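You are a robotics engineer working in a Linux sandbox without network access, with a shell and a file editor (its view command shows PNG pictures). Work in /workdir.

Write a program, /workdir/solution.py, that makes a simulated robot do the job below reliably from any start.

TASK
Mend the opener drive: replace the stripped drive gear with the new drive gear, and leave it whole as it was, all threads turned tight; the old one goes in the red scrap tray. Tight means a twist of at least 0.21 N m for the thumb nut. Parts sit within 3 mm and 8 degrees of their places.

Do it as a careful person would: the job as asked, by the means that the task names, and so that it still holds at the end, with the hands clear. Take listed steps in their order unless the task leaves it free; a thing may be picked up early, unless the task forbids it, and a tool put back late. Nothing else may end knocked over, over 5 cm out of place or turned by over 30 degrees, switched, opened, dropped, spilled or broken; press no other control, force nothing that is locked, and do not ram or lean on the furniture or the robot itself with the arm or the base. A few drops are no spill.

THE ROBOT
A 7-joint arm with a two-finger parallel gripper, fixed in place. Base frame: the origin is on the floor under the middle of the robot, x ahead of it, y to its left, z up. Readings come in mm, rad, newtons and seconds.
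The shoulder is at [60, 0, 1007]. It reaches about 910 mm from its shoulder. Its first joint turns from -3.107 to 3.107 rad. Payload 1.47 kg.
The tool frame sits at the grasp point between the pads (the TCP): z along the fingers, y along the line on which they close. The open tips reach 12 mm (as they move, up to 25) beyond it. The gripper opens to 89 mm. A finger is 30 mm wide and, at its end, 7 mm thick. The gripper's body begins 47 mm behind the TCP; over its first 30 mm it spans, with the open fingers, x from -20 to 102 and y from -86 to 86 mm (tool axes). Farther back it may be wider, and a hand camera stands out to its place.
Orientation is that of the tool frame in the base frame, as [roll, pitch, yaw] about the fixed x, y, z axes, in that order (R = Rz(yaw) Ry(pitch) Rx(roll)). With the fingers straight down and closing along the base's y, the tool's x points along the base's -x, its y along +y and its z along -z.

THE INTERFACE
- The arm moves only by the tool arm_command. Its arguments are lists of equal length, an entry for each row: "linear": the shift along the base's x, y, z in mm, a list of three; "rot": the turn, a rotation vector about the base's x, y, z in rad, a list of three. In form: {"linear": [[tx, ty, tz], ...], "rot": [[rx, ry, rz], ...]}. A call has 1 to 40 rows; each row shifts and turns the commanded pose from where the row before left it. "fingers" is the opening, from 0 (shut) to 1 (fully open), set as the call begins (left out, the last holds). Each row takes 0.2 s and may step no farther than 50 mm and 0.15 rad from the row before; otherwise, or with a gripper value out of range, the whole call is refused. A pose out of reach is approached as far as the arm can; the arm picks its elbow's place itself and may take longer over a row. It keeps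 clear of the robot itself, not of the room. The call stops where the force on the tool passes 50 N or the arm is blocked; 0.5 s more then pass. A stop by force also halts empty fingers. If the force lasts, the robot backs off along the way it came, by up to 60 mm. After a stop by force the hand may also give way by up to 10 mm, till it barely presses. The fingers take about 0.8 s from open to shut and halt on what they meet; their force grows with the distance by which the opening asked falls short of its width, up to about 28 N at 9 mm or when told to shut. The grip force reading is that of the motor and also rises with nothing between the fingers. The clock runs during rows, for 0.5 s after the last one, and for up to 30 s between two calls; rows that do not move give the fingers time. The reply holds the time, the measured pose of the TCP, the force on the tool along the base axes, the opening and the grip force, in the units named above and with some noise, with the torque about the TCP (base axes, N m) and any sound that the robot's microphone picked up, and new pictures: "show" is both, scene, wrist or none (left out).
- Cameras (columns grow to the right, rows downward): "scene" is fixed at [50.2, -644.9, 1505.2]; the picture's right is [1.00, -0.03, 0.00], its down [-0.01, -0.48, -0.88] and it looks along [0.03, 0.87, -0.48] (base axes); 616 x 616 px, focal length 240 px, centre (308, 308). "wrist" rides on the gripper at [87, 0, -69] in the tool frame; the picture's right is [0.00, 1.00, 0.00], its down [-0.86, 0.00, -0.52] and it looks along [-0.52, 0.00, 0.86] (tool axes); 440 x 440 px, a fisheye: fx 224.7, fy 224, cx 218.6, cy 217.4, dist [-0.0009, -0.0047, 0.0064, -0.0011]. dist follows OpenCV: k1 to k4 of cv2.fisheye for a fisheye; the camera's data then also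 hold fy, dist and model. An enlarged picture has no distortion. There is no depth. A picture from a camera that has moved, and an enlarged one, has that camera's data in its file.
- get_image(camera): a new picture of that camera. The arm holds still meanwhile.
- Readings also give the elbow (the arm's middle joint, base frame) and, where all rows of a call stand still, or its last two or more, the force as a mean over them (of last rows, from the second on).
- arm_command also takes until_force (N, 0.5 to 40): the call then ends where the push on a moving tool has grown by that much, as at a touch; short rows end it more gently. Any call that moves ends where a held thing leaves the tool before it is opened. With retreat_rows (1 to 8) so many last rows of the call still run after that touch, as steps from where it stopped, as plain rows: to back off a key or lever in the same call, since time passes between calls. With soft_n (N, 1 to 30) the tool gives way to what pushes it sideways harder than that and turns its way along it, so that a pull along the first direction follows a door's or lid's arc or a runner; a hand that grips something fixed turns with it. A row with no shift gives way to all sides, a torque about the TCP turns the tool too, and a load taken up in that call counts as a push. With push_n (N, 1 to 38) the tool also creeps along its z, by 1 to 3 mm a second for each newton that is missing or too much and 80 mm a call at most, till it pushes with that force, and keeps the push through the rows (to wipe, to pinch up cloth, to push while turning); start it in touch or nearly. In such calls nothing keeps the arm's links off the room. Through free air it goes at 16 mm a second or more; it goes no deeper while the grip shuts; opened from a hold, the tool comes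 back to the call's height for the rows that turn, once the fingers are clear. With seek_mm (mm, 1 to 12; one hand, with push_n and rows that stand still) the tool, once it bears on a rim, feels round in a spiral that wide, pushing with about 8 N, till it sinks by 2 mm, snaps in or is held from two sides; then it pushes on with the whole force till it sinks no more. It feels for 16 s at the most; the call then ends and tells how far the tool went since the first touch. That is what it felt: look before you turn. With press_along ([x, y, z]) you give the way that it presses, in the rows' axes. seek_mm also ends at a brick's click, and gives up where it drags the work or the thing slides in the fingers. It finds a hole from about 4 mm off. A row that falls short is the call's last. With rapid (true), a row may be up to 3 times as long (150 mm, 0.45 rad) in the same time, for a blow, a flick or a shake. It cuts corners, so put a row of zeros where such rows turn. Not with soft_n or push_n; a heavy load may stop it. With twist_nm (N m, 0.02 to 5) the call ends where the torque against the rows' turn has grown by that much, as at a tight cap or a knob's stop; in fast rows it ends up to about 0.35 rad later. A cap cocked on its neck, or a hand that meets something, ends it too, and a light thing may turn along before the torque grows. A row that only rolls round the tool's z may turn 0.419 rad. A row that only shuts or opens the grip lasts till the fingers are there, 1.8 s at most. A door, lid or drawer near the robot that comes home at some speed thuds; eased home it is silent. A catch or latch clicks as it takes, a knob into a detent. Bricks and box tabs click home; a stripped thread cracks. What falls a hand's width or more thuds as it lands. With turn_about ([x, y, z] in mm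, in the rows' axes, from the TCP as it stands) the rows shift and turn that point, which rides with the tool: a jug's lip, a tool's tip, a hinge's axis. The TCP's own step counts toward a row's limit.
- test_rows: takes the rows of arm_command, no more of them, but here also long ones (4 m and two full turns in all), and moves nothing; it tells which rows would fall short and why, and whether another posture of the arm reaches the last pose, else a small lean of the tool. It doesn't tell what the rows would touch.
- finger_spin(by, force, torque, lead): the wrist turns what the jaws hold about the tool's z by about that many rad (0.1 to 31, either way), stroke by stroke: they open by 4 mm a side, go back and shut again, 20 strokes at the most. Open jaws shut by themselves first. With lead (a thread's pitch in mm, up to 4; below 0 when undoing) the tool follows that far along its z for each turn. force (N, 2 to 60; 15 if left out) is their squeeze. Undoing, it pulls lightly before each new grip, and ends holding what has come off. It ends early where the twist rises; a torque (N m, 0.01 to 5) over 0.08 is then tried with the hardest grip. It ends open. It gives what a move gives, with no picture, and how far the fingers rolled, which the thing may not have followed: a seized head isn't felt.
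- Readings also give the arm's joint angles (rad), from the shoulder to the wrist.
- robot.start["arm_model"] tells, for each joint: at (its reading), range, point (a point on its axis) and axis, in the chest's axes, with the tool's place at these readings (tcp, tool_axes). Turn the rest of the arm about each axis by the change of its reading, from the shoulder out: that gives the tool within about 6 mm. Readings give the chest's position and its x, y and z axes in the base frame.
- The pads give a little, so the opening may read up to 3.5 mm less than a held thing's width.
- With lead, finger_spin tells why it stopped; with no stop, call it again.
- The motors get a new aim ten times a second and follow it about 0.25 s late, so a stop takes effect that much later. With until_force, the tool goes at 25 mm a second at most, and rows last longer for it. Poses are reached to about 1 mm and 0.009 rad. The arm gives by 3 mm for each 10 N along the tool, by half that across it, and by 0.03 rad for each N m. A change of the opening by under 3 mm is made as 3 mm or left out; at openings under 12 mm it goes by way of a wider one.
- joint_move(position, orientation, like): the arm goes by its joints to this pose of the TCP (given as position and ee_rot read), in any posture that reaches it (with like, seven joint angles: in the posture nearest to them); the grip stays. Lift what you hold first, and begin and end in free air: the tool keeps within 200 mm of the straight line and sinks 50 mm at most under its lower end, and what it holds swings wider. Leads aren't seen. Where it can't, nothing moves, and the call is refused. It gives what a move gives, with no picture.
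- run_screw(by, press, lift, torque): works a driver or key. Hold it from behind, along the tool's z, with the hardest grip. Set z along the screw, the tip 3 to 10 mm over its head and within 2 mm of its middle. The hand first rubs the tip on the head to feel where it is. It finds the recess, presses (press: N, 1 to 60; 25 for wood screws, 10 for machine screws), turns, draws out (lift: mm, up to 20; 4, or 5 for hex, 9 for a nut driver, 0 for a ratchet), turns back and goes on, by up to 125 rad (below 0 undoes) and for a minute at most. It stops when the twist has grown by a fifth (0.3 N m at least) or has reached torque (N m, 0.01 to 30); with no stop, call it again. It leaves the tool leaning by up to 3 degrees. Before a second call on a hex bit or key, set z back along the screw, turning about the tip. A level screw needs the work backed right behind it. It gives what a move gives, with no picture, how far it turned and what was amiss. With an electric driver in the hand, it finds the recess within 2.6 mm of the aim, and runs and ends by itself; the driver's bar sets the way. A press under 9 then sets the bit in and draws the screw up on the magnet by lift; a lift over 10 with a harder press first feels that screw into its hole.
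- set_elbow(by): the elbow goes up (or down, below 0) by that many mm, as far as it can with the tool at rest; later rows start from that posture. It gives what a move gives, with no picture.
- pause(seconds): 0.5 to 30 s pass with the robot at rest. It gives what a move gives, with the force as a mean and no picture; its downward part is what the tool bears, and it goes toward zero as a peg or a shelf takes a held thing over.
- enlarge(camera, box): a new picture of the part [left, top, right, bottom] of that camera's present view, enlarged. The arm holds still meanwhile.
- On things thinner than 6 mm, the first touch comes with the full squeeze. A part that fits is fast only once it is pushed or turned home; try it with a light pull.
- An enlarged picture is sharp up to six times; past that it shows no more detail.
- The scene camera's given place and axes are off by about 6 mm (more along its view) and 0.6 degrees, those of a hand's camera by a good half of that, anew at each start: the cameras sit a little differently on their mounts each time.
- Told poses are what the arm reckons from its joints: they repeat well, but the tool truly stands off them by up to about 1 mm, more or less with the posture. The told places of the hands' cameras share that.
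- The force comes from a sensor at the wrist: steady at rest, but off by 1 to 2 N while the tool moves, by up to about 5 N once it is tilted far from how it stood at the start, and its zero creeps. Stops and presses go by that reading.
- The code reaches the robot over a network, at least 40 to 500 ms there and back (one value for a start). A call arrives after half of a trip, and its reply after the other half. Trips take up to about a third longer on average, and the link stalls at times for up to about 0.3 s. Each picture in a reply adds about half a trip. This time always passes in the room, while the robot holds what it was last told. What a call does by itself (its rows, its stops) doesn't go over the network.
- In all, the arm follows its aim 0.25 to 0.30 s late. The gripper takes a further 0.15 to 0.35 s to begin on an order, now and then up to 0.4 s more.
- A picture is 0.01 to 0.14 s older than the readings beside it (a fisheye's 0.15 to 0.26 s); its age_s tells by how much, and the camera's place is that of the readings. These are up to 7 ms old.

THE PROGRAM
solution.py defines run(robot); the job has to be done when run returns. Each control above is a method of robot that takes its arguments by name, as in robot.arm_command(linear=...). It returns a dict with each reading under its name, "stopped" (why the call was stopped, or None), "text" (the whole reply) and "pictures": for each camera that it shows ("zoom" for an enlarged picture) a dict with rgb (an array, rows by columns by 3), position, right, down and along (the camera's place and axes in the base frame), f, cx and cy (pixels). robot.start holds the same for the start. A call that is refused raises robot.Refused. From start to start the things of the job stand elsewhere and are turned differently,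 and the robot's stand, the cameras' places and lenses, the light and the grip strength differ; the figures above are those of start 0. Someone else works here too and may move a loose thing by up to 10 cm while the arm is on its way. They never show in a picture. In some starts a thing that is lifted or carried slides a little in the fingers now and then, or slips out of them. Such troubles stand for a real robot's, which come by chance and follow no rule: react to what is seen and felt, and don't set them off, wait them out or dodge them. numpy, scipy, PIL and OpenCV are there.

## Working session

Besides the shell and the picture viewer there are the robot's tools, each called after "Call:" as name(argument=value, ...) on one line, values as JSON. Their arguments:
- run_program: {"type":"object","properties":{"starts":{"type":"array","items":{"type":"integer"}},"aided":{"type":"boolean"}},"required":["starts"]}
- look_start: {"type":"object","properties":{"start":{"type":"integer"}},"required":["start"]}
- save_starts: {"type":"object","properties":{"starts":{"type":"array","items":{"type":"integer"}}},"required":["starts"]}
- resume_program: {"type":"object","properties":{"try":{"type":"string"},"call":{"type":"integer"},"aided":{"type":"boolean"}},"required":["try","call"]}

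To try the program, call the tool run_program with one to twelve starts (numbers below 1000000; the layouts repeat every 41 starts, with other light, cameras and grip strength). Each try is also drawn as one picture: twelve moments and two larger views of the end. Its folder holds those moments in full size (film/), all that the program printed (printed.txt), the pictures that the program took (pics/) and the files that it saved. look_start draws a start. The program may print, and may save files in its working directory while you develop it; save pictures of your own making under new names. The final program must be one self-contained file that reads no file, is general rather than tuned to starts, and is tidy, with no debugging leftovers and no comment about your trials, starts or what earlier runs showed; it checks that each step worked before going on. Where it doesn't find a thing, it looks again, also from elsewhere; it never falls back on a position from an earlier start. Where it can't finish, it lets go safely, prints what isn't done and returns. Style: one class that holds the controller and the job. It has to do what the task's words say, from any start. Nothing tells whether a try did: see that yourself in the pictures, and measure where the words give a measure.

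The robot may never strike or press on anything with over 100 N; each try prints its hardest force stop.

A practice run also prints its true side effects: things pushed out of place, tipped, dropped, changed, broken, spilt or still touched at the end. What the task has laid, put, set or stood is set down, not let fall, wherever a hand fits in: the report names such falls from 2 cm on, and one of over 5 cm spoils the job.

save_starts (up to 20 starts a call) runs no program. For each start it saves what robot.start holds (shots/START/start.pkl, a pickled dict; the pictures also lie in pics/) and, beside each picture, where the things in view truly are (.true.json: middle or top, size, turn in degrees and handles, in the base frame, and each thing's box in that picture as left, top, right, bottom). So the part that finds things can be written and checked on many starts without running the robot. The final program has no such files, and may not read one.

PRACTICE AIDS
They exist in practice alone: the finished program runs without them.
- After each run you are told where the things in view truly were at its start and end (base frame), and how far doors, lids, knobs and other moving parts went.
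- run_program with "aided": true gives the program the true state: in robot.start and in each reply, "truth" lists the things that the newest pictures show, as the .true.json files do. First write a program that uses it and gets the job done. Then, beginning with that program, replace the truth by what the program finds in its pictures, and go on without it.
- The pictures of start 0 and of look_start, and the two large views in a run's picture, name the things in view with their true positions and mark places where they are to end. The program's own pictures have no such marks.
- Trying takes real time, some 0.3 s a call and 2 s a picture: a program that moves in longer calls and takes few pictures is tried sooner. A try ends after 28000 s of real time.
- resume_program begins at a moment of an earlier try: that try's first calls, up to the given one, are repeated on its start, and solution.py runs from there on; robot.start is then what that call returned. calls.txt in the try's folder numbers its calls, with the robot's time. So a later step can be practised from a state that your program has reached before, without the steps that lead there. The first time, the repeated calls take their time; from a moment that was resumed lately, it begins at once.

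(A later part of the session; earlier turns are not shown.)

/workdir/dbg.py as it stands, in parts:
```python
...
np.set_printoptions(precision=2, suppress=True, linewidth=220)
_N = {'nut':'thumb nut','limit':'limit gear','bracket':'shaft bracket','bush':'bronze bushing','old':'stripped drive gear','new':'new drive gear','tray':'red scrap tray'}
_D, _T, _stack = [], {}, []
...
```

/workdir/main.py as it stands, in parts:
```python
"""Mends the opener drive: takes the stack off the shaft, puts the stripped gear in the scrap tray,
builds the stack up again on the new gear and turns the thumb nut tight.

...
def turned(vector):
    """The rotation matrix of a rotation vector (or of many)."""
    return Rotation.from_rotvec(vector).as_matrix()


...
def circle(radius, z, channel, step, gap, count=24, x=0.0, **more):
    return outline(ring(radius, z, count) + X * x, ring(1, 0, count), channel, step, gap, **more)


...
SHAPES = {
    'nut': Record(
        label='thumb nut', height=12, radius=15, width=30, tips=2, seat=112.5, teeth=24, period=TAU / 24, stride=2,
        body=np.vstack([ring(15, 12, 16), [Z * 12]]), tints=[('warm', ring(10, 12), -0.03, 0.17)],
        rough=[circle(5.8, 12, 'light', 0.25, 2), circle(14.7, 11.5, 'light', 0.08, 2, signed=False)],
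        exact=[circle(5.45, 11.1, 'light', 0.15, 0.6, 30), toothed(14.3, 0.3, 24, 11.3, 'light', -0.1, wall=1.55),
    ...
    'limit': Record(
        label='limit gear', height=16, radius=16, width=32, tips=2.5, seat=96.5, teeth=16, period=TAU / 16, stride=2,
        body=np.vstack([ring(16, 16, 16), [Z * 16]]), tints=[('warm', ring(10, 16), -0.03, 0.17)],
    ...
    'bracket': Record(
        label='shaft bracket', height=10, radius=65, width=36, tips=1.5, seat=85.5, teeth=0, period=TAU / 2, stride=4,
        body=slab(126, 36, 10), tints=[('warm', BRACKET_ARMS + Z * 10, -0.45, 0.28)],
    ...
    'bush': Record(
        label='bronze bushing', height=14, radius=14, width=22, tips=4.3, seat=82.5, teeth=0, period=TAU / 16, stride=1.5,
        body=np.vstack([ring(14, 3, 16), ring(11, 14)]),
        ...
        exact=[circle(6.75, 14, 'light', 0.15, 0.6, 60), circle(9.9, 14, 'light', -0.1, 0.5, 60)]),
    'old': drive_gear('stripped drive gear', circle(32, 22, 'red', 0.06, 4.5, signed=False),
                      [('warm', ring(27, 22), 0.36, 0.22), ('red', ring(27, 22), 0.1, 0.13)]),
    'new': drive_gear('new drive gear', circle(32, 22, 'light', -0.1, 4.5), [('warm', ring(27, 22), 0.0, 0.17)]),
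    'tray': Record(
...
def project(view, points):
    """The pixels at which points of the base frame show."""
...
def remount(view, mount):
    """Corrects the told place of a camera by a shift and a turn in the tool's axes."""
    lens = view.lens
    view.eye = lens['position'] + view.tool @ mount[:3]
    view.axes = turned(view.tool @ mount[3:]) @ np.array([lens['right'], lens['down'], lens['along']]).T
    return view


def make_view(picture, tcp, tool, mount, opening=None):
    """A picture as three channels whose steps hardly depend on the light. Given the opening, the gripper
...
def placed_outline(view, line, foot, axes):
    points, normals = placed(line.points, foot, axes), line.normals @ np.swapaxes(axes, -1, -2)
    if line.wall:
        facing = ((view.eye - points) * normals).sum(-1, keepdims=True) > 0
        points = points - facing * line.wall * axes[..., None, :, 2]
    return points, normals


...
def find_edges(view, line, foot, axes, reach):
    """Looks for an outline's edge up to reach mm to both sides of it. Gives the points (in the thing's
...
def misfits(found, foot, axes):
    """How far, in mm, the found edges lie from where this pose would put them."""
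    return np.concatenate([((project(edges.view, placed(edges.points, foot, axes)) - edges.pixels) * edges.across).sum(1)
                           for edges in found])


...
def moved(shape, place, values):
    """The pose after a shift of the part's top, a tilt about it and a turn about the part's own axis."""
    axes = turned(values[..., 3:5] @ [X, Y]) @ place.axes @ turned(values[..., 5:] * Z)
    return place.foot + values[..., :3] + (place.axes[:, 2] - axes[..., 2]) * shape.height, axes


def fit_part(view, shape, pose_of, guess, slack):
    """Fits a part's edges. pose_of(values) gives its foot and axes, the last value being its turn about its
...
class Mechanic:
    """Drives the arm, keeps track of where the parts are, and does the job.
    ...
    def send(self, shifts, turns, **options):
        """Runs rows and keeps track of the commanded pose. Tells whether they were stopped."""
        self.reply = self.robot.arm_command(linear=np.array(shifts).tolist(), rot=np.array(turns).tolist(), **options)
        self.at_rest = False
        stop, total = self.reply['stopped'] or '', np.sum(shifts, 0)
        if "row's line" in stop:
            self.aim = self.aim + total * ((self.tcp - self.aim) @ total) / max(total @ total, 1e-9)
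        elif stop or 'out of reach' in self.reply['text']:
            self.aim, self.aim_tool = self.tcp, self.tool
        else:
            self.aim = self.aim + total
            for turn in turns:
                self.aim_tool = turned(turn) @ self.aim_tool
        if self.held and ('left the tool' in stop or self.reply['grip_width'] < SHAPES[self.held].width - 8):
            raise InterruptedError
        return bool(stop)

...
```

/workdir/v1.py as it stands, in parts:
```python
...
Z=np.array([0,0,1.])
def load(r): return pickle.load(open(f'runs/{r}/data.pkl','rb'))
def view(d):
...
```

View /workdir/runs/019_start0/film.png

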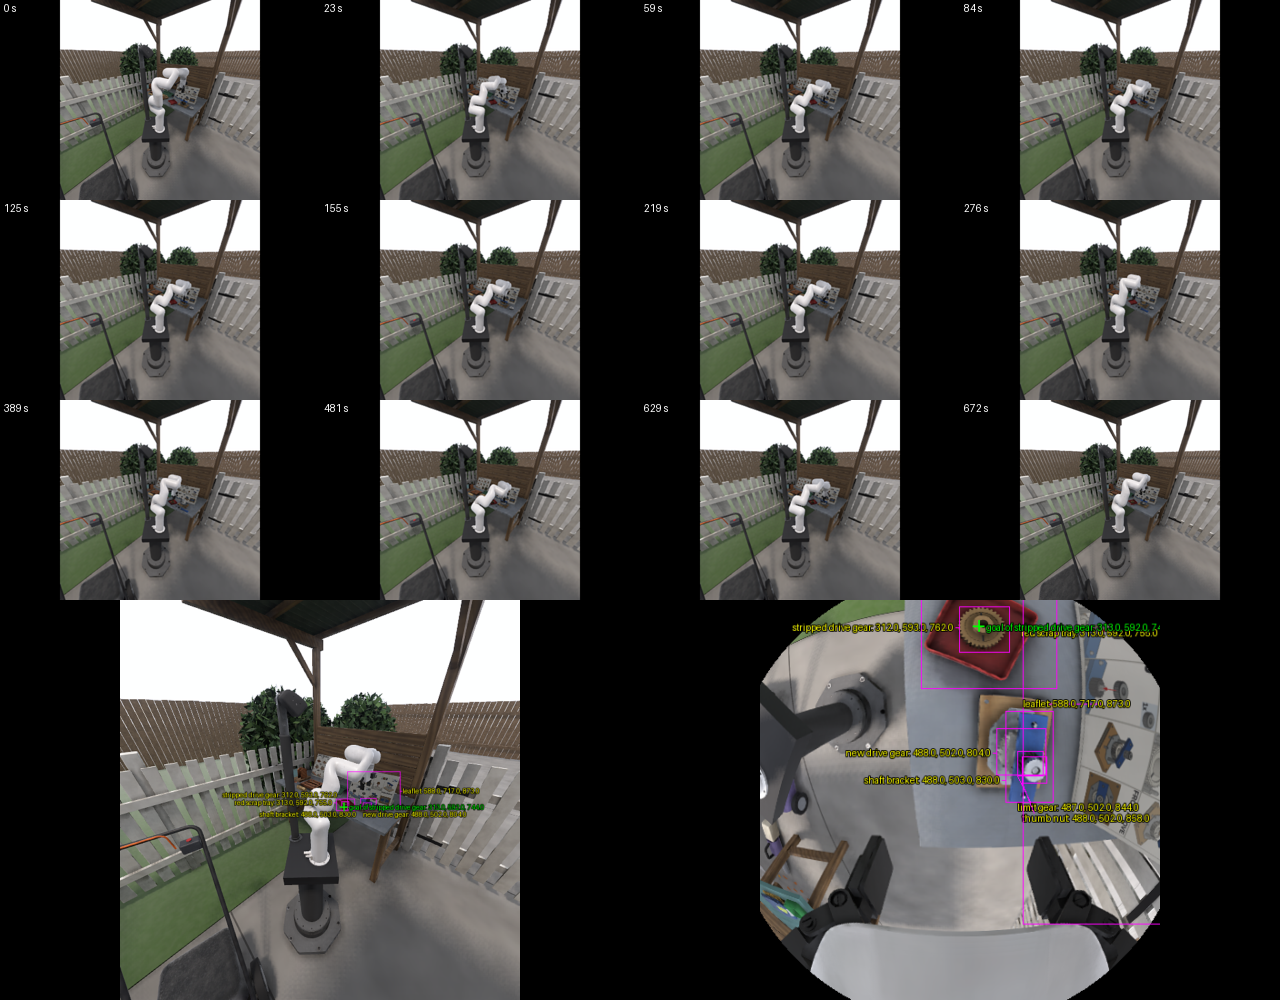

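```bash
cd /workdir; sed -n '/> bring (nut, put_on)/,$p' runs/019_start0/printed.txt | cut -c1-220 | grep -v '~ search'
```

```text
> bring (nut, put_on)  t486 call 318
  > locate (nut) {'fallen': True} t486 call 318
    . 319 t488 [-127.42  -37.7     0.  ] [-0. -0. -0.] ((fingers, 0.47)) -> [361.7, 463.3, 903.3] F [0.0, -0.1, 0.0] T -0.01 w 42.5 q7 -1.244  
    > sight (nut, [361.45 463.73 740.49], 110, (0, 30, 65, 100))  t488 call 319
      * view 54
      > inspect (nut, P([361.45 463.73 740.38] yaw 0.0 tilt 0.0 sc 1.00))  t489 call 321
        * view 55
        ~ fit P([362.17 463.23 738.75] yaw -2.3 tilt 2.5 sc 0.65)
      < inspect P([361.28 463.77 740.3 ] yaw -2.4 tilt 0.0 sc 0.62) ERR [ 1.28 -0.23  0.3 ] yaw 0.6 tilt 0.0 vs 0 cpu 0.2
    < sight True ERR [ 1.28 -0.23  0.3 ] yaw 0.6 tilt 0.0 vs 0 cpu 0.3
  < locate None  cpu 0.3
  > pick (nut)  t489 call 322
    > plan_grasp (nut)  t489 call 322
    < plan_grasp (-0.79, 0.00)  cpu 0.0
    . 323 t490 [-0.17  0.04  0.  ] [ 0.  0. -0.] ((fingers, 0.47)) -> [361.7, 463.4, 903.3] F [0.1, -0.1, -0.2] T -0.01 w 42.5 q7 -1.246  
    . 324 t492 [  0.     0.   -86.39] [ 0. -0.  0.] () -> [361.2, 463.4, 817.0] F [0.1, -0.1, -0.5] T 0.0 w 42.5 q7 -1.192  
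    > inspect (nut, P([361.28 463.77 740.3 ] yaw -167.4 tilt 0.0 sc 0.62))  t492 call 324
      * view 56
      ~ fit P([361.37 463.39 740.06] yaw -167.5 tilt 0.4 sc 0.71)
    < inspect P([361.16 463.55 740.35] yaw -167.6 tilt 0.0 sc 0.72) ERR [ 1.16 -0.45  0.35] yaw 0.4 tilt 0.0 vs 0 cpu 0.3
    . 327 t496 [ -0.12  -0.22 -49.95] [-0. -0. -0.] ((until_force, 8)) -> [361.7, 463.5, 767.1] F [0.3, -0.1, 0.2] T -0.01 w 42.5 q7 -1.157  
    . 328 t498 [0. 0. 0.] [0. 0. 0.] ((fingers, 0.00)) -> [361.5, 463.1, 766.6] F [0.1, 0.0, 0.1] T -0.01 w 29.2 q7 -1.157  
    . 329 t504 [  0.     0.   136.33] [-0.  0.  0.] () -> [361.5, 463.5, 903.3] F [0.2, -0.1, -0.6] T -0.02 w 29.2 q7 -1.239  
  < pick True  cpu 0.4
  > measure_hold ()  t504 call 329
    * view 57
    ~ fit P([361.01 463.77 876.95] yaw -167.1 tilt 0.5 sc 0.68)
  < measure_hold True ERR [ 1.04 -0.28  0.95] yaw -0.1 tilt 0.5 vs 0 hold P([ 0.68 -0.03 25.65] yaw -57.6 tilt 0.7 sc -1.00) pitch 0.012 cpu 0.2
  > put_on ()  t505 call 331
    . 332 t507 [128.08  37.8    0.  ] [-0.01 -0.01  0.51] () -> [489.9, 501.0, 902.9] F [-0.4, -0.4, -0.2] T -0.02 w 29.2 q7 -1.834  
    > measure_hold ()  t507 call 332
      * view 58
      ~ fit P([490.23 500.79 871.69] yaw -136.8 tilt 1.4 sc 0.64)
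    < measure_hold True ERR [ 2.08 -1.18  0.69] yaw 0.2 tilt 1.4 vs 1 hold P([-0.14  0.08 30.81] yaw -59.2 tilt 0.5 sc -1.00) pitch -0.009 cpu 0.2
    . 335 t510 [-0.33 -0.04 -1.19] [0.01 0.02 0.  ] () -> [489.1, 501.6, 901.4] F [0.4, 0.2, -0.7] T -0.01 w 29.2 q7 -1.841  
    > slide_on (121.90)  t510 call 335
      . 336 t512 [  0.    0.  -11.3] [ 0. -0.  0.] ((until_force, 10.00)) -> [489.3, 500.9, 891.9] F [-0.3, -1.4, 2.7] T -0.01 w 28.8 q7 -1.84  
    < slide_on True  cpu 0.0
    > screw_on ()  t512 call 336
      . 337 t512 [0. 0. 0.] [0. 0. 0.] () -> [489.3, 500.9, 891.9] F [-0.4, -1.3, 3.0] T -0.01 w 28.8 q7 -1.84  
      . 338 t519 [-0.1   0.26 -0.95] [ 0.    0.   -3.84] ((twist_nm, 0.13)) -> [488.7, 501.4, 891.0] F [-1.0, -0.6, 2.5] T 0.0 w 28.8 q7 1.759  
      . 339 t520 [0.  0.  1.2] [0. 0. 0.] () -> [488.8, 501.4, 891.0] F [-2.4, -0.6, 0.9] T -0.03 w 28.8 q7 1.758  
      . 340 t521 [0. 0. 0.] [0. 0. 0.] ((fingers, 0.47)) -> [488.8, 501.4, 890.9] F [0.1, 0.1, 0.0] T 0.0 w 42.5 q7 1.758  
      . 341 t523 [0. 0. 0.] [-0.02  0.03  3.76] () -> [489.6, 501.1, 891.2] F [0.2, -0.1, 0.0] T 0.0 w 42.5 q7 -1.77  
      . 342 t524 [-0.12 -0.15 -2.86] [0.01 0.   0.  ] () -> [489.3, 501.7, 888.7] F [0.3, -0.2, -0.1] T -0.01 w 42.5 q7 -1.768  
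      . 343 t526 [0. 0. 0.] [0. 0. 0.] ((fingers, 0.00)) -> [488.7, 500.9, 888.6] F [-0.5, -2.2, 0.7] T -0.01 w 29.5 q7 -1.77  
      . 344 t526 [ 0.   0.  -1.2] [0. 0. 0.] () -> [488.7, 500.9, 888.6] F [0.0, -1.0, 1.6] T -0.02 w 29.5 q7 -1.77  
      . 345 t531 [ 0.   0.  -0.9] [ 0.01 -0.   -3.77] ((twist_nm, 0.13)) -> [489.0, 501.0, 887.6] F [0.3, -0.7, 2.8] T 0.02 w 29.5 q7 1.773  
      . 346 t532 [0.  0.  1.2] [0. 0. 0.] () -> [489.0, 501.0, 887.6] F [0.6, 0.3, 0.8] T -0.04 w 29.5 q7 1.77  
      . 347 t533 [0. 0. 0.] [0. 0. 0.] ((fingers, 0.47)) -> [488.9, 501.0, 889.0] F [0.3, -0.3, -0.2] T -0.01 w 41.5 q7 1.77  
      . 348 t536 [0. 0. 0.] [-0.01  0.    3.77] () -> [489.0, 501.2, 888.3] F [0.0, 0.1, -0.4] T -0.01 w 41.5 q7 -1.765  
      . 349 t537 [ 0.    0.   -0.46] [ 0.  0. -0.] () -> [488.9, 501.2, 888.3] F [0.1, -0.1, -0.2] T -0.01 w 41.5 q7 -1.763  
      . 350 t538 [ 0.    0.   -0.46] [ 0. -0.  0.] () -> [488.8, 501.0, 887.0] F [0.2, 0.1, -0.2] T -0.01 w 41.5 q7 -1.763  
      . 351 t540 [0. 0. 0.] [0. 0. 0.] ((fingers, 0.00)) -> [488.7, 500.8, 887.0] F [0.0, -0.8, -0.1] T -0.01 w 30.0 q7 -1.763  
      . 352 t540 [ 0.   0.  -1.2] [0. 0. 0.] () -> [488.7, 500.8, 887.0] F [-0.2, -0.6, 1.7] T -0.01 w 30.0 q7 -1.763  
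      . 353 t545 [ 0.   0.  -0.9] [ 0.   -0.   -3.76] ((twist_nm, 0.13)) -> [489.2, 501.1, 886.2] F [0.5, 0.3, 0.0] T 0.02 w 30.0 q7 1.751  
      . 354 t547 [0.  0.  1.2] [0. 0. 0.] () -> [489.2, 501.1, 886.2] F [1.0, 0.8, -0.1] T -0.02 w 30.0 q7 1.751  
      . 355 t549 [0. 0. 0.] [0. 0. 0.] ((fingers, 0.47)) -> [489.0, 501.1, 887.3] F [0.1, -0.1, -0.1] T -0.01 w 42.0 q7 1.751  
      . 356 t552 [0. 0. 0.] [-0.    0.    3.75] () -> [489.3, 501.7, 887.7] F [0.1, -0.1, 0.1] T -0.01 w 42.0 q7 -1.752  
      . 357 t552 [ 0.   0.  -0.7] [-0.  0. -0.] () -> [489.4, 501.0, 886.1] F [0.0, 0.1, -0.2] T 0.0 w 42.0 q7 -1.749  
      . 358 t554 [0. 0. 0.] [0. 0. 0.] ((fingers, 0.00)) -> [489.3, 500.9, 886.0] F [-0.2, -0.7, -0.2] T -0.01 w 30.0 q7 -1.749  
      . 359 t555 [ 0.   0.  -1.2] [0. 0. 0.] () -> [489.3, 500.9, 886.0] F [-0.2, -0.5, 1.5] T -0.01 w 30.0 q7 -1.749  
      . 360 t560 [ 0.   0.  -0.9] [ 0.    0.   -3.75] ((twist_nm, 0.13)) -> [489.0, 501.2, 885.3] F [0.2, 0.5, -0.1] T 0.01 w 30.0 q7 1.756  
      . 361 t561 [0.  0.  1.2] [0. 0. 0.] () -> [489.0, 501.2, 885.3] F [0.6, 1.0, -2.4] T -0.02 w 30.0 q7 1.754  
      . 362 t563 [0. 0. 0.] [0. 0. 0.] ((fingers, 0.47)) -> [489.3, 501.1, 886.5] F [0.1, 0.0, -0.3] T -0.01 w 42.0 q7 1.754  
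      . 363 t566 [0. 0. 0.] [-0.   -0.    3.75] () -> [489.6, 501.5, 886.5] F [0.3, -0.4, -0.2] T -0.01 w 42.0 q7 -1.763  
      . 364 t567 [-0.12  0.   -0.34] [0. 0. 0.] () -> [489.4, 501.3, 886.1] F [0.2, -0.1, -0.2] T -0.01 w 42.0 q7 -1.759  
      . 365 t568 [0. 0. 0.] [0. 0. 0.] ((fingers, 0.00)) -> [489.3, 501.0, 886.1] F [-0.6, -1.6, 0.1] T 0.0 w 29.5 q7 -1.759  
      . 366 t569 [ 0.   0.  -1.2] [0. 0. 0.] () -> [489.3, 501.0, 886.1] F [-0.2, -0.8, 1.5] T 0.0 w 29.5 q7 -1.759  
      . 367 t574 [ 0.   0.  -0.9] [-0.    0.   -3.76] ((twist_nm, 0.13)) -> [488.8, 501.3, 885.5] F [0.7, 0.3, 2.6] T 0.02 w 29.5 q7 1.772  
      . 368 t575 [0.  0.  1.2] [0. 0. 0.] () -> [488.8, 501.3, 885.5] F [1.3, 1.3, -0.3] T -0.04 w 29.5 q7 1.77  
      . 369 t576 [0. 0. 0.] [0. 0. 0.] ((fingers, 0.47)) -> [488.8, 501.4, 886.6] F [0.2, 0.0, -0.3] T -0.01 w 42.0 q7 1.77  
      . 370 t578 [0. 0. 0.] [ 0.   -0.    3.77] () -> [489.5, 501.0, 886.2] F [0.1, -0.1, -0.2] T -0.02 w 42.0 q7 -1.763  
      . 371 t579 [-0.02  0.   -0.88] [ 0. -0. -0.] () -> [488.8, 501.3, 884.9] F [0.2, 0.0, -0.2] T -0.01 w 42.0 q7 -1.758  
      . 372 t581 [0. 0. 0.] [0. 0. 0.] ((fingers, 0.00)) -> [488.7, 501.1, 884.9] F [-0.4, -0.8, -0.1] T 0.0 w 29.2 q7 -1.759  
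      . 373 t582 [ 0.   0.  -1.2] [0. 0. 0.] () -> [488.7, 501.1, 884.8] F [-0.3, -0.5, 1.4] T 0.01 w 29.2 q7 -1.759  
      . 374 t586 [ 0.   0.  -0.9] [-0.   -0.   -3.76] ((twist_nm, 0.13)) -> [489.1, 500.9, 884.0] F [0.0, -0.1, 0.2] T 0.01 w 29.2 q7 1.745  
      . 375 t588 [0.  0.  1.2] [0. 0. 0.] () -> [489.1, 500.9, 884.0] F [0.4, 0.7, -2.2] T 0.0 w 29.2 q7 1.745  
      . 376 t590 [0. 0. 0.] [0. 0. 0.] ((fingers, 0.47)) -> [489.1, 500.7, 885.5] F [-0.1, 0.1, -0.1] T -0.01 w 42.5 q7 1.745  
      . 377 t593 [0. 0. 0.] [0.   0.   3.75] () -> [489.5, 501.7, 885.6] F [0.4, -0.4, -0.4] T -0.01 w 42.5 q7 -1.745  
      . 378 t594 [-0.02  0.   -1.12] [-0.  0.  0.] () -> [489.4, 500.8, 884.3] F [0.0, -0.1, -0.2] T -0.01 w 42.5 q7 -1.744  
      . 379 t595 [0. 0. 0.] [0. 0. 0.] ((fingers, 0.00)) -> [489.3, 500.7, 884.1] F [-0.1, -0.4, 0.1] T -0.02 w 29.2 q7 -1.742  
      . 380 t596 [ 0.   0.  -1.2] [0. 0. 0.] () -> [489.3, 500.7, 884.1] F [-0.4, -0.7, 1.8] T -0.03 w 29.2 q7 -1.742  
      . 381 t600 [ 0.    0.   -0.89] [ 0.   -0.   -3.74] ((twist_nm, 0.13)) -> [488.7, 501.4, 883.4] F [-0.1, 0.0, 0.3] T 0.01 w 29.2 q7 1.752  
      . 382 t602 [0.  0.  1.2] [0. 0. 0.] () -> [488.7, 501.4, 883.4] F [0.9, 0.9, -2.3] T -0.04 w 29.2 q7 1.751  
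      . 383 t604 [0. 0. 0.] [0. 0. 0.] ((fingers, 0.47)) -> [489.0, 501.3, 884.1] F [0.1, 0.1, 0.0] T -0.02 w 42.5 q7 1.751  
      . 384 t607 [0. 0. 0.] [-0.    0.    3.75] () -> [489.4, 501.2, 884.2] F [0.0, -0.2, -0.7] T -0.01 w 42.5 q7 -1.765  
      . 385 t608 [ 0.    0.02 -0.55] [-0.  0. -0.] () -> [489.6, 500.8, 884.4] F [-0.1, 0.1, -0.4] T -0.02 w 42.5 q7 -1.761  
      . 386 t608 [-0.12  0.02 -0.75] [ 0.  0. -0.] () -> [489.5, 500.9, 883.0] F [0.0, 0.0, -0.4] T -0.02 w 42.5 q7 -1.761  
      . 387 t610 [0. 0. 0.] [0. 0. 0.] ((fingers, 0.00)) -> [489.2, 500.8, 883.4] F [0.0, -0.8, -0.4] T -0.02 w 29.5 q7 -1.759  
      . 388 t611 [ 0.   0.  -1.2] [0. 0. 0.] () -> [489.2, 500.8, 883.4] F [0.0, -0.4, 1.5] T -0.02 w 29.5 q7 -1.759  
      . 389 t616 [ 0.   0.  -0.9] [-0.    0.   -3.76] ((twist_nm, 0.13)) -> [489.0, 501.3, 882.6] F [0.1, 0.1, 2.4] T 0.02 w 29.5 q7 1.752  
      . 390 t617 [0.  0.  1.2] [0. 0. 0.] () -> [489.0, 501.3, 882.6] F [0.6, 0.6, 0.4] T -0.04 w 29.5 q7 1.752  
      . 391 t618 [0. 0. 0.] [0. 0. 0.] ((fingers, 0.47)) -> [489.0, 501.3, 882.6] F [0.2, -0.1, -0.4] T -0.02 w 41.5 q7 1.752  
      . 392 t621 [0. 0. 0.] [ 0.   -0.    3.75] () -> [489.0, 500.9, 882.9] F [-0.4, -0.5, -0.9] T -0.01 w 41.5 q7 -1.745  
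      . 393 t622 [-0.02  0.   -0.09] [-0.  0.  0.] () -> [489.2, 501.0, 883.3] F [0.0, -0.1, -0.3] T -0.02 w 41.5 q7 -1.742  
      . 394 t622 [ 0.    0.   -0.49] [0. 0. 0.] () -> [489.0, 500.8, 882.2] F [-0.1, -0.3, -0.2] T -0.02 w 41.5 q7 -1.742  
      . 395 t624 [0. 0. 0.] [0. 0. 0.] ((fingers, 0.00)) -> [489.0, 500.8, 882.2] F [0.1, 0.0, -0.2] T -0.03 w 30.0 q7 -1.745  
      . 396 t625 [ 0.   0.  -1.2] [0. 0. 0.] () -> [489.0, 500.8, 882.2] F [0.0, -0.5, 1.7] T -0.03 w 30.0 q7 -1.745  
      . 397 t629 [ 0.    0.   -0.89] [ 0.   -0.   -3.74] ((twist_nm, 0.13)) -> [488.9, 501.1, 881.5] F [-0.1, 0.2, -0.4] T -0.02 w 30.0 q7 1.745  
      . 398 t631 [0.  0.  1.2] [0. 0. 0.] () -> [488.9, 501.1, 881.5] F [0.5, 0.7, -2.5] T -0.04 w 30.0 q7 1.745  
      . 399 t633 [0. 0. 0.] [0. 0. 0.] ((fingers, 0.47)) -> [488.9, 501.1, 882.3] F [0.0, -0.1, -0.4] T -0.02 w 42.0 q7 1.745  
      . 400 t636 [0. 0. 0.] [-0.    0.    3.74] () -> [488.9, 500.8, 882.7] F [0.1, -0.2, -0.1] T -0.02 w 42.0 q7 -1.763  
      . 401 t636 [ 0.    0.02 -0.72] [0. 0. 0.] () -> [488.7, 500.8, 881.3] F [0.4, 0.0, -0.2] T -0.02 w 42.0 q7 -1.758  
      . 402 t638 [0. 0. 0.] [0. 0. 0.] ((fingers, 0.00)) -> [488.7, 500.9, 881.6] F [0.4, 0.0, -0.2] T -0.02 w 30.0 q7 -1.758  
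      . 403 t639 [ 0.   0.  -1.2] [0. 0. 0.] () -> [488.7, 500.9, 881.6] F [0.0, -0.4, 1.7] T -0.02 w 30.0 q7 -1.758  
      . 404 t643 [ 0.   0.  -0.9] [ 0.    0.   -3.76] ((twist_nm, 0.13)) -> [489.5, 500.4, 880.9] F [0.5, 0.1, -0.3] T -0.23 w 30.0 q7 1.623 stopped in row 19: the torque grew by the amount asked; the commanded pose is n
      > tighten (-0.02)  t643 call 404
        . 405 t645 [0. 0. 0.] [-0.   -0.   -0.03] () -> [489.4, 500.5, 880.8] F [-0.7, -1.1, 0.0] T 0.2 w 30.0 q7 1.637  
        . 406 t646 [0. 0. 0.] [-0.   -0.   -0.03] () -> [489.3, 500.6, 880.8] F [0.2, 0.3, -0.2] T 0.17 w 30.0 q7 1.667  
        . 407 t647 [0. 0. 0.] [-0.   -0.   -0.03] () -> [489.3, 500.7, 880.8] F [-0.1, -0.7, -0.4] T 0.12 w 30.0 q7 1.696  
        . 408 t648 [0. 0. 0.] [-0.   -0.   -0.03] () -> [489.1, 500.8, 880.8] F [0.4, 0.5, -0.3] T 0.13 w 30.0 q7 1.721  
        . 409 t650 [0. 0. 0.] [-0.   -0.   -0.03] () -> [489.1, 500.8, 880.7] F [-0.7, -0.8, 0.5] T 0.14 w 30.0 q7 1.751  
        . 410 t651 [0. 0. 0.] [-0.   -0.   -0.03] () -> [489.1, 500.8, 880.7] F [-0.4, -0.6, 0.5] T 0.14 w 29.5 q7 1.777  
        . 411 t652 [0. 0. 0.] [-0.   -0.   -0.03] () -> [489.2, 500.7, 880.7] F [0.8, -0.1, -0.3] T 0.06 w 29.5 q7 1.808  
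        . 412 t654 [0. 0. 0.] [-0.   -0.   -0.03] () -> [489.1, 500.8, 880.7] F [0.8, 0.4, -0.2] T 0.11 w 29.5 q7 1.834  
        . 413 t655 [0. 0. 0.] [-0.   -0.   -0.03] () -> [489.1, 500.8, 880.7] F [-0.5, -0.9, -0.1] T -0.02 w 29.5 q7 1.866  
        . 414 t656 [0. 0. 0.] [-0.   -0.   -0.03] () -> [489.1, 500.8, 880.7] F [-0.9, -1.1, 0.7] T 0.03 w 29.2 q7 1.892  
        . 415 t657 [0. 0. 0.] [-0.   -0.   -0.03] () -> [489.0, 500.9, 880.7] F [1.2, 0.6, -0.2] T 0.09 w 29.2 q7 1.918  
        . 416 t658 [0. 0. 0.] [-0.   -0.   -0.03] () -> [489.0, 500.9, 880.6] F [-0.9, -1.0, 0.7] T 0.22 w 28.8 q7 1.943  
        . 417 t660 [0. 0. 0.] [-0.   -0.   -0.03] () -> [488.9, 501.0, 880.6] F [-0.6, -0.3, 0.7] T 0.28 w 29.2 q7 1.97  
      < tighten True  cpu 0.0
      . 418 t661 [0. 0. 0.] [0. 0. 0.] ((fingers, 0.47)) -> [489.0, 501.0, 880.6] F [0.2, -0.2, 0.0] T -0.01 w 42.5 q7 1.979  
      . 419 t662 [ 0.    0.   22.48] [ 0. -0. -0.] () -> [489.8, 500.4, 903.5] F [0.3, -0.6, -0.3] T -0.02 w 42.5 q7 1.983  
    < screw_on True  cpu 0.3
    > on_shaft (nut)  t662 call 419
      . 420 t668 [-0.62  1.02  0.  ] [0.   0.   3.58] ((fingers, 1.00)) -> [489.2, 500.6, 903.2] F [0.4, -0.4, -0.4] T -0.02 w 88.8 q7 -1.367  
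      * view 59
      ~ fit P([489.01 501.37 853.02] yaw -53.1 tilt 0.2 sc 0.66)
    < on_shaft P([489.01 501.37 853.02] yaw -53.1 tilt 0.2 sc 0.66) ERR [ 1.   -0.65  1.02] yaw -0.1 tilt 0.2 vs 0 cpu 0.3
  < put_on True  cpu 0.8
< bring None  cpu 1.7
The drive is mended and the stripped gear is in the scrap tray.
> withdraw ()  t670 call 422
  . 423 t672 [-63.62 -63.44 102.  ] [-0.  0. -0.] ((fingers, 1.00)) -> [425.8, 437.0, 1005.6] F [0.4, -0.4, -0.5] T -0.02 w 88.8 q7 -1.386  
< withdraw None  cpu 0.0
END t 671.8 calls 423 views 60
```

```bash
cd /workdir; sed -n '/> bring (limit, park)/,/> recover/p' runs/019_start0/printed.txt | cut -c1-250 | grep -v '~ search'; grep -n 'RAISED\|False\|None ' runs/019_start3/printed.txt | grep -v notice_moves | cut -c1-200 | head -60
```

```text
> bring (limit, park)  t215 call 144
  > pick (limit)  t215 call 144
    . 145 t217 [127.85  38.06   0.  ] [0. 0. 0.] ((fingers, 0.49)) -> [488.6, 501.2, 903.4] F [-0.1, -0.1, 0.1] T -0.01 w 42.5 q7 -1.401  
    . 146 t219 [  0.     0.   -39.49] [ 0.  0. -0.] ((until_force, 8)) -> [488.8, 501.5, 863.7] F [-0.3, -0.3, 0.3] T -0.01 w 42.5 q7 -1.393  
    . 147 t220 [0. 0. 0.] [0. 0. 0.] ((fingers, 0.00)) -> [488.7, 501.4, 864.1] F [0.0, 0.1, 0.1] T 0.0 w 32.0 q7 -1.393  
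    . 148 t222 [ 0.   0.  39.7] [-0. -0. -0.] () -> [488.6, 501.4, 904.5] F [-0.2, -0.3, -0.4] T -0.02 w 32.0 q7 -1.4  
  < pick True  cpu 0.0
  > measure_hold ()  t222 call 148
    * view 16
    ~ fit P([489.47 500.67 875.63] yaw -44.7 tilt 0.2 sc 0.86)
  < measure_hold True ERR [ 1.48 -1.36 -0.38] yaw 0.3 tilt 0.2 vs 0 hold P([-0.71  0.2  28.28] yaw 179.7 tilt 0.5 sc -1.00) pitch 0.009 cpu 0.2
  > set_down ()  t224 call 150
    > plan_spot (False)  t224 call 150
    < plan_spot ([396.27 418.66 740.38], -0.79, 0.00)  cpu 0.2
    . 151 t226 [-93.42 -82.23   0.76] [-0.01 -0.01  0.  ] () -> [395.0, 419.0, 904.2] F [-0.2, 0.1, -0.4] T -0.01 w 32.0 q7 -1.375  
    > notice_moves ()  t226 call 151
      * view 17
    < notice_moves False  cpu 0.4
    . 154 t230 [  0.     0.   -86.01] [-0. -0. -0.] () -> [395.4, 419.9, 828.0] F [-0.1, -0.1, -0.1] T -0.01 w 0.0 q7 -1.351 stopped in row 6: the held thing left the tool; the commanded pose is now the measured one 
  < set_down RAISED InterruptedError()
  > recover (limit)  t230 call 154
35:< find_drive None  cpu 8.5
46:< locate None  cpu 0.9
53:< locate None  cpu 0.3
150:    > plan_spot (False)  t181 call 130
163:  < set_down None  cpu 0.7
164:< bring None  cpu 1.2
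177:    > plan_spot (False)  t203 call 144
191:  < set_down None  cpu 0.6
192:< bring None  cpu 0.9
206:    > plan_spot (False)  t228 call 159
221:  < set_down None  cpu 0.4
222:< bring None  cpu 0.7
236:    > plan_spot (False)  t252 call 174
252:  < set_down None  cpu 0.8
253:< bring None  cpu 1.0
261:< locate None  cpu 0.4
294:    < set_down None  cpu 0.5
301:    < locate None  cpu 0.3
311:< bring None  cpu 1.3
326:  < locate None  cpu 0.3
365:< bring None  cpu 1.3
380:  < locate None  cpu 0.3
416:< bring None  cpu 1.1
431:  < locate None  cpu 0.5
440:    < inspect None TRUE [461.0, 145.0, 745.0] tilt 0 cpu 0.3
441:  < pick False  cpu 0.4
456:  < locate None  cpu 0.5
493:< bring None  cpu 2.5
509:  < locate None  cpu 0.3
547:< bring None  cpu 1.2
563:  < locate None  cpu 0.4
677:< bring None  cpu 1.7
681:< withdraw None  cpu 0.0
```

```bash
cd /workdir; cat > dv.py <<'EOF'
import pickle,time,re,sys
from main import *
import main
np.set_printoptions(precision=2,suppress=True,linewidth=200)
NAMES={'nut':'thumb nut','limit':'limit gear','bracket':'shaft bracket','bush':'bronze bushing','old':'stripped drive gear','new':'new drive gear','tray':'red scrap tray'}
def load(r): return pickle.load(open(f'runs/{r}/data.pkl','rb'))
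def mk(d): return make_view(d['pic'],np.array(d['pos']),Rotation.from_euler('xyz',d['rot']).as_matrix(),d['mount'],d["w"])
def truepose(d,name):
    t=d['truth'][NAMES[name]]
    return Record(foot=np.array(t['centre'])-Z*SHAPES[name].height/2,axes=turned(Z*np.radians(t['yaw'])),tilt=t['tilt'])
def mech(d):
    m=Mechanic.__new__(Mechanic); m.reply={'position':d['pos'],'ee_rot':d['rot'],'grip_width':d['w']}
    m.mount,m.origin,m.bearing,m.held,m.hold,m.places,m.mounted=d['mount'],d['origin'],d['bearing'],d['held'],d['hold'],dict(d['places']),set(d['mounted'])
    m.look=lambda *a,**k: mk(d); m.travel=lambda *a,**k: None; m.taken=[]
    return m
def draw(v,lines=(),pose=None,text='',size=440,reach=None):
    im=v.lens['rgb'][:,:,::-1].copy(); m=np.isnan(v.channels['light']); im[m]=im[m]*0.6+np.array([0,60,0])
    k=size/im.shape[0]; im=cv2.resize(im,(size,size))
    def dot(q,c):
        q=(q+0.5)*k-0.5
        if abs(q).max()<5000: cv2.circle(im,(int(q[0]*16),int(q[1]*16)),16,c,-1,cv2.LINE_AA,4)
    for l in lines:
        for q in project(v,placed_outline(v,l,*pose)[0]): dot(q,(0,0,255))
        if reach:
            e=find_edges(v,l,*pose,reach); r=misfits([e],*pose)
            for q,x in zip(e.pixels,r): dot(q,(0,255,0) if abs(x)<0.3 else (0,255,255))
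    cv2.putText(im,text,(4,14),0,0.45,(0,255,255),1); return im
def sheet(ims,n=4,out='a.png'):
    ims=list(ims)
    while len(ims)%n: ims.append(np.zeros_like(ims[0]))
    im=np.vstack([np.hstack(ims[i:i+n]) for i in range(0,len(ims),n)])
    if im.shape[1]>1800: im=cv2.resize(im,None,fx=1800/im.shape[1],fy=1800/im.shape[1],interpolation=cv2.INTER_AREA)
    cv2.imwrite(out,im)
EOF
cat > u1.py <<'EOF'
from dv import *
ims=[]
for r in ('019_start0','019_start3'):
    for d in load(r):
        if d['stack'][-1]=='inspect':
            v=mk(d); p=truepose(d,'bracket'); 
            if p.foot[2]>760 or np.linalg.norm(project(v,p.foot)-220)>80: continue
            s=SHAPES['bracket']; p.foot[2]=d['origin'][2]
            f=fit_part(v,s,lambda x:moved(s,p,x),np.zeros(6),np.array([6,6,.4,1e-3,1e-3,.3]))
            ims.append(draw(v,s.exact,(f.foot,f.axes),d['tag']+' %.2f'%f.score,600,0.6))
sheet(ims,3)
EOF
python u1.py
```

```text
(no output)
```

View /workdir/a.png

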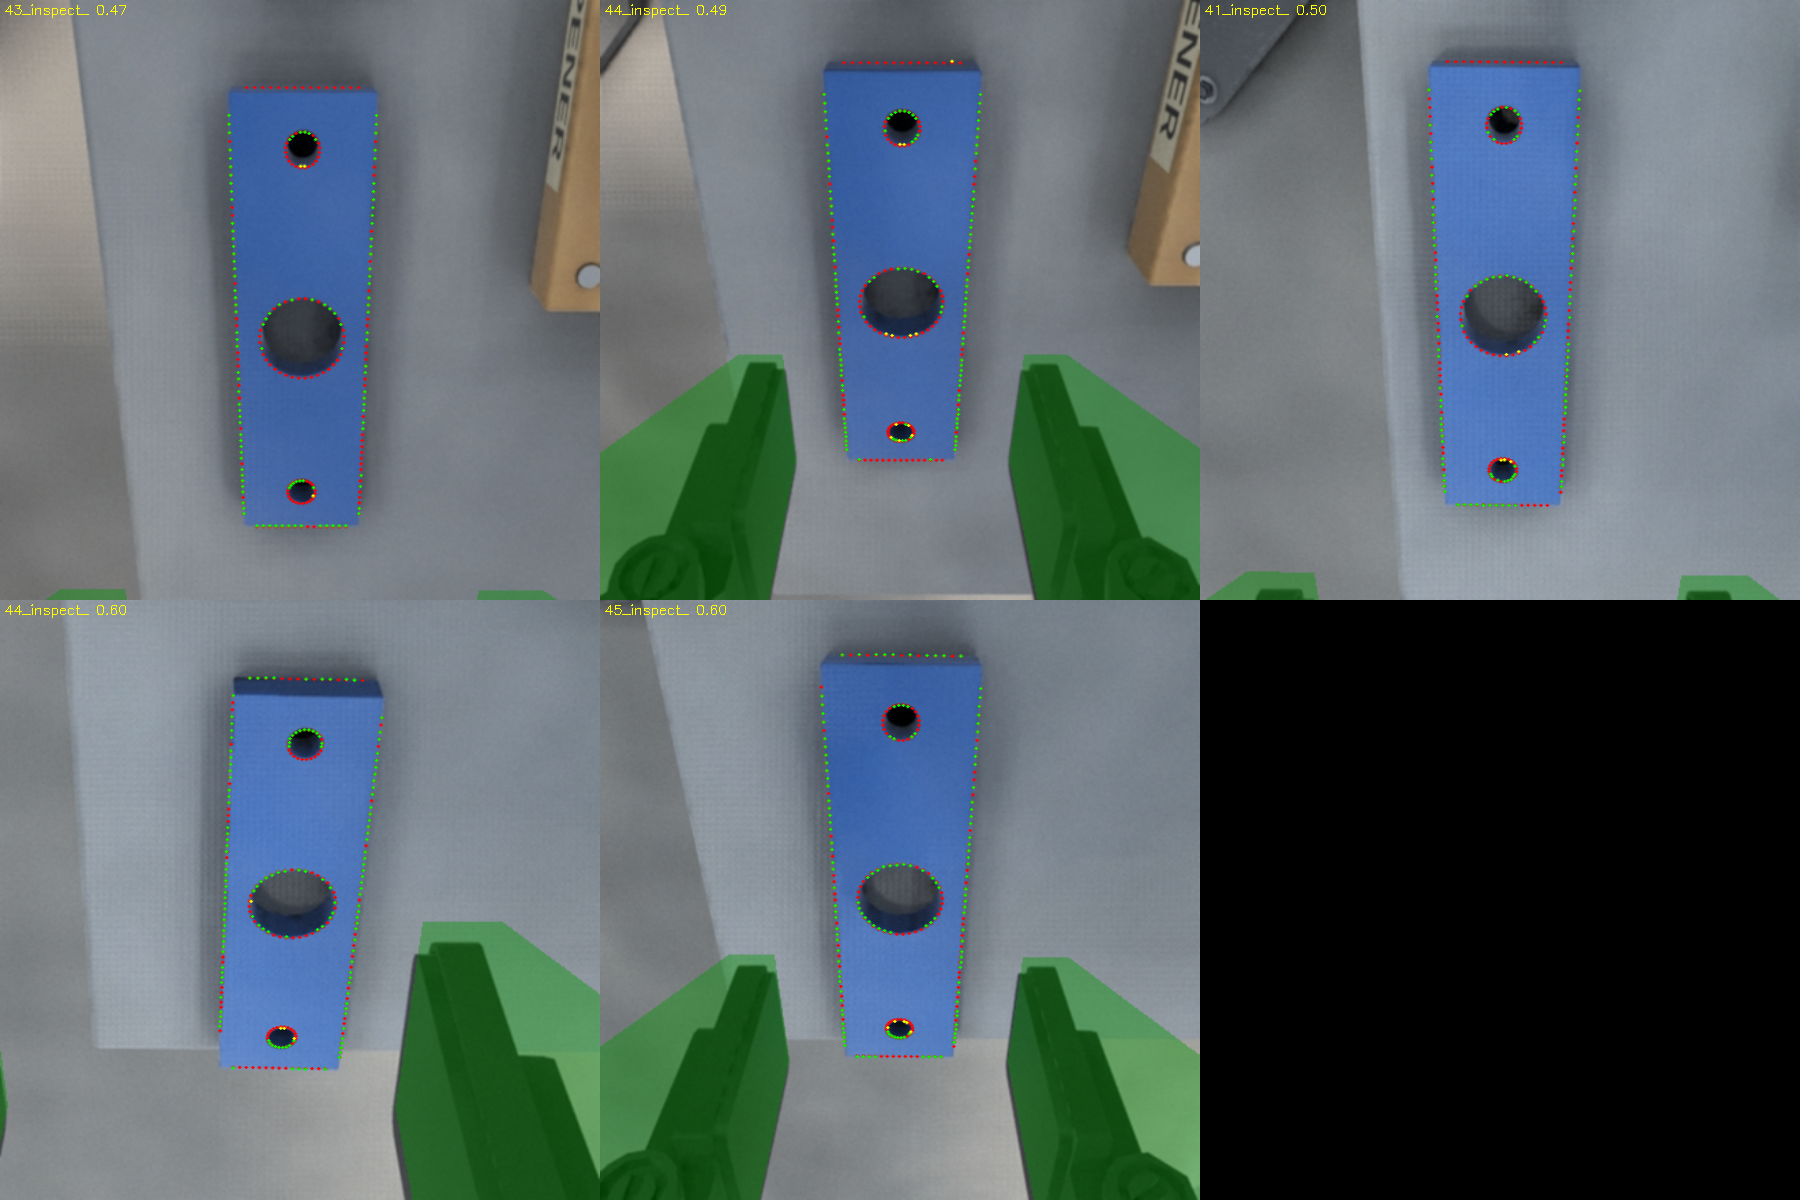

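```bash
cd /workdir; sed -n '195,235p;416,460p' runs/019_start3/printed.txt | cut -c1-220
```

```text
    . 153 t219 [96.64 88.28 -0.11] [ 0.  0. -0.] ((fingers, 0.54)) -> [417.1, 361.4, 903.5] F [-0.1, 0.2, -0.1] T 0.0 w 48.0 q7 -1.475  
    . 154 t220 [ 0.   -0.42  0.  ] [ 0.  0. -0.] ((fingers, 0.54)) -> [417.7, 360.2, 903.1] F [-0.2, 0.0, -0.3] T 0.01 w 48.0 q7 -1.478  
    . 155 t222 [ -0.16   0.   -51.86] [ 0. -0.  0.] ((until_force, 8)) -> [417.3, 359.9, 851.5] F [0.0, 0.2, -0.4] T 0.0 w 48.0 q7 -1.436  
    . 156 t224 [0. 0. 0.] [0. 0. 0.] ((fingers, 0.00)) -> [417.4, 359.9, 851.6] F [0.1, 0.2, -0.2] T 0.01 w 36.0 q7 -1.436  
    . 157 t226 [ 0.    0.   51.86] [0. 0. 0.] () -> [416.9, 360.2, 904.0] F [-0.3, 0.1, -1.7] T -0.01 w 36.0 q7 -1.477  
  < pick True  cpu 0.0
  > measure_hold ()  t226 call 157
    * view 18
    ~ fit P([416.11 359.86 877.03] yaw -44.7 tilt 0.4 sc 0.70)
  < measure_hold True ERR [ 0.08 -0.11  0.03] yaw 0.3 tilt 0.4 vs 0 hold P([ 0.31 -0.68 26.67] yaw 179.9 tilt 0.3 sc -1.00) pitch -0.005 cpu 0.3
  > set_down ()  t228 call 159
    > plan_spot (False)  t228 call 159
    < plan_spot ([384.51 188.4  740.19], -0.78, 0.00)  cpu 0.1
    . 160 t230 [ -31.62 -171.81   -0.21] [0. 0. 0.] () -> [385.2, 188.0, 903.3] F [0.1, -0.1, -1.5] T -0.01 w 36.0 q7 -1.929  
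    > notice_moves ()  t230 call 160
      * view 19
      ~ search new drive gear (P([479.66 196.33 740.19] yaw 0.0 tilt 0.0 sc 0.99), P([457.16 233.83 740.19] yaw 0.0 tilt 0.0 sc 0.34), P([432.16 298.83 740.19] yaw 0.0 tilt 0.0 sc 0.30))
      ~ search scrap tray ()
      ~ search thumb nut (P([320.49 271.4  740.19] yaw 0.0 tilt 0.0 sc 1.00), P([290.49 321.4  740.19] yaw 0.0 tilt 0.0 sc 0.99), P([306.49 317.4  740.19] yaw 0.0 tilt 0.0 sc 0.67))
      ~ search limit gear (P([320.61 271.68 740.19] yaw 0.0 tilt 0.0 sc 0.85), P([276.61 329.68 740.19] yaw 0.0 tilt 0.0 sc 0.36), P([238.61 187.68 740.19] yaw 0.0 tilt 0.0 sc 0.35))
    < notice_moves False  cpu 0.2
    . 163 t234 [  0.     0.   -86.33] [-0. -0.  0.] () -> [385.6, 187.7, 817.1] F [-0.3, 0.2, -1.6] T 0.01 w 36.0 q7 -1.866  
    . 164 t236 [  0.     0.27 -38.  ] [ 0. -0.  0.] ((until_force, 6)) -> [385.8, 188.0, 779.3] F [-0.5, 0.3, -1.5] T 0.0 w 36.0 q7 -1.806  
    . 165 t238 [  0.   0. -20.] [-0.  0. -0.] ((until_force, 3)) -> [386.0, 188.3, 767.1] F [-0.1, 0.1, -0.6] T 0.02 w 36.0 q7 -1.775 stopped in row 11: the force on the tool changed by as much as was asked; the commande
    . 166 t240 [0. 0. 0.] [0. 0. 0.] ((fingers, 0.54)) -> [385.9, 188.3, 767.1] F [-0.4, 0.0, -0.4] T 0.0 w 47.7 q7 -1.775  
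    . 167 t242 [  0.     0.   136.09] [-0.  0. -0.] () -> [385.1, 188.0, 903.0] F [0.0, 0.0, -0.6] T 0.0 w 47.7 q7 -1.925  
  < set_down None  cpu 0.4
< bring None  cpu 0.7
> bring (bush, park)  t242 call 167
  > pick (bush)  t242 call 167
    . 168 t244 [ 31.62 171.81   0.  ] [-0. -0. -0.] ((fingers, 0.38)) -> [417.4, 360.4, 902.8] F [0.0, 0.1, -0.5] T 0.01 w 33.6 q7 -1.485  
    . 169 t246 [  0.     0.   -51.17] [-0.  0.  0.] ((until_force, 8)) -> [417.5, 359.8, 850.8] F [-0.2, 0.0, -0.4] T 0.01 w 33.6 q7 -1.438  
    . 170 t247 [0.   0.   0.62] [ 0.  0. -0.] ((until_force, 8)) -> [417.4, 359.7, 852.2] F [-0.2, -0.1, -0.2] T 0.0 w 33.6 q7 -1.438  
    . 171 t248 [0. 0. 0.] [0. 0. 0.] ((fingers, 0.00)) -> [417.4, 359.7, 852.2] F [-0.4, -0.1, -0.2] T 0.0 w 22.1 q7 -1.438  
    . 172 t251 [ 0.    0.   53.68] [-0. -0.  0.] () -> [417.8, 360.2, 906.1] F [-0.1, -0.2, -0.8] T 0.01 w 22.1 q7 -1.48  
  < pick True  cpu 0.0
  > measure_hold ()  t251 call 172
    * view 20
    ~ fit P([416.64 359.64 876.18] yaw -44.7 tilt 0.3 sc 0.93)
  < measure_hold True ERR [-0.39 -0.33  0.18] yaw 0.3 tilt 0.3 vs 0 hold P([ 0.44 -0.24 29.81] yaw -180.0 tilt 0.0 sc -1.00) pitch 0.000 cpu 0.2
  > set_down ()  t252 call 174
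< bring None  cpu 1.1
> bring (bracket, put_on)  t379 call 256
  > locate (bracket) {'fallen': True} t379 call 256
    . 257 t381 [ -31.69 -172.29    0.  ] [0. 0. 0.] ((fingers, 0.54)) -> [385.1, 187.8, 902.9] F [0.1, -0.1, -0.4] T 0.0 w 48.3 q7 -1.937  
    > sight (bracket, [385.25 188.09 740.43], 110, (0, 30, 65, 100))  t381 call 257
      * view 40
      ~ search shaft bracket (P([387.25 186.09 740.19] yaw 137.5 tilt 0.0 sc 0.89), P([323.25 242.09 740.19] yaw 143.2 tilt 0.0 sc 0.38), P([443.25 142.09 740.19] yaw 143.2 tilt 0.0 sc 0.16))
      ~ search shaft bracket ()
      ~ search shaft bracket ()
      ~ search shaft bracket ()
      > inspect (bracket, P([387.25 186.09 740.19] yaw 137.5 tilt 0.0 sc 0.89))  t382 call 259
        * view 41
        ~ fit P([384.74 188.41 741.76] yaw 135.5 tilt 0.9 sc 0.53)
      < inspect P([385.22 188.04 740.44] yaw 135.5 tilt 0.0 sc 0.52) ERR [ 0.22 -0.96  0.44] yaw 0.5 tilt 0.0 vs 0 cpu 0.3
    < sight True ERR [ 0.22 -0.96  0.44] yaw 0.5 tilt 0.0 vs 0 cpu 0.5
  < locate None  cpu 0.5
  > pick (bracket)  t382 call 260
    > plan_grasp (bracket)  t382 call 260
    < plan_grasp (-0.78, 0.00)  cpu 0.0
    . 261 t383 [-0.03 -0.05  0.  ] [0. 0. 0.] ((fingers, 0.54)) -> [385.2, 188.0, 902.8] F [-0.1, 0.2, -0.1] T 0.0 w 48.3 q7 -1.936  
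    . 262 t385 [  0.    0.  -87.1] [-0. -0. -0.] () -> [384.9, 188.2, 815.5] F [0.1, 0.1, -0.4] T 0.02 w 48.3 q7 -1.862  
    > inspect (bracket, P([385.22 188.04 740.44] yaw -44.5 tilt 0.0 sc 0.52))  t385 call 262
      * view 42
      ~ fit P([395.5  211.79 758.24] yaw -45.4 tilt 6.8 sc 0.09)
    < inspect None TRUE [461.0, 145.0, 745.0] tilt 0 cpu 0.3
  < pick False  cpu 0.4
  > locate (bracket) {'fallen': True} t386 call 264
    . 265 t389 [ 0.   0.  87.1] [ 0. -0. -0.] () -> [384.7, 188.1, 903.3] F [-0.1, 0.1, -0.5] T 0.01 w 48.3 q7 -1.932  
    . 266 t389 [-0.  0.  0.] [-0. -0. -0.] ((fingers, 0.54)) -> [384.7, 188.2, 903.0] F [-0.1, 0.0, -0.3] T 0.01 w 48.3 q7 -1.932  
    > sight (bracket, [385.22 188.04 740.44], 110, (0, 30, 65, 100))  t389 call 266
      * view 43
      ~ search shaft bracket (P([459.22 146.04 740.19] yaw 131.8 tilt 0.0 sc 0.87), P([411.22 194.04 740.19] yaw 137.5 tilt 0.0 sc 0.22))
      ~ search shaft bracket ()
      ~ search shaft bracket ()
      ~ search shaft bracket ()
      > inspect (bracket, P([459.22 146.04 740.19] yaw 131.8 tilt 0.0 sc 0.87))  t390 call 268
        * view 44
        ~ fit P([461.7  144.71 740.06] yaw 134.4 tilt 1.2 sc 0.63)
      < inspect P([461.54 144.9  740.43] yaw 134.5 tilt 0.0 sc 0.59) ERR [ 0.54 -0.1   0.43] yaw 0.5 tilt 0.0 vs 0 cpu 0.3
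    < sight True ERR [ 0.54 -0.1   0.43] yaw 0.5 tilt 0.0 vs 0 cpu 0.5
  < locate None  cpu 0.5
  > pick (bracket)  t390 call 269
    > plan_grasp (bracket)  t390 call 269
    < plan_grasp (-0.79, 0.00)  cpu 0.0
    . 270 t393 [ 76.32 -43.14   0.  ] [-0.   -0.   -0.01] ((fingers, 0.54)) -> [461.7, 144.5, 902.8] F [0.0, 0.2, -0.5] T 0.0 w 48.3 q7 -2.023  
```

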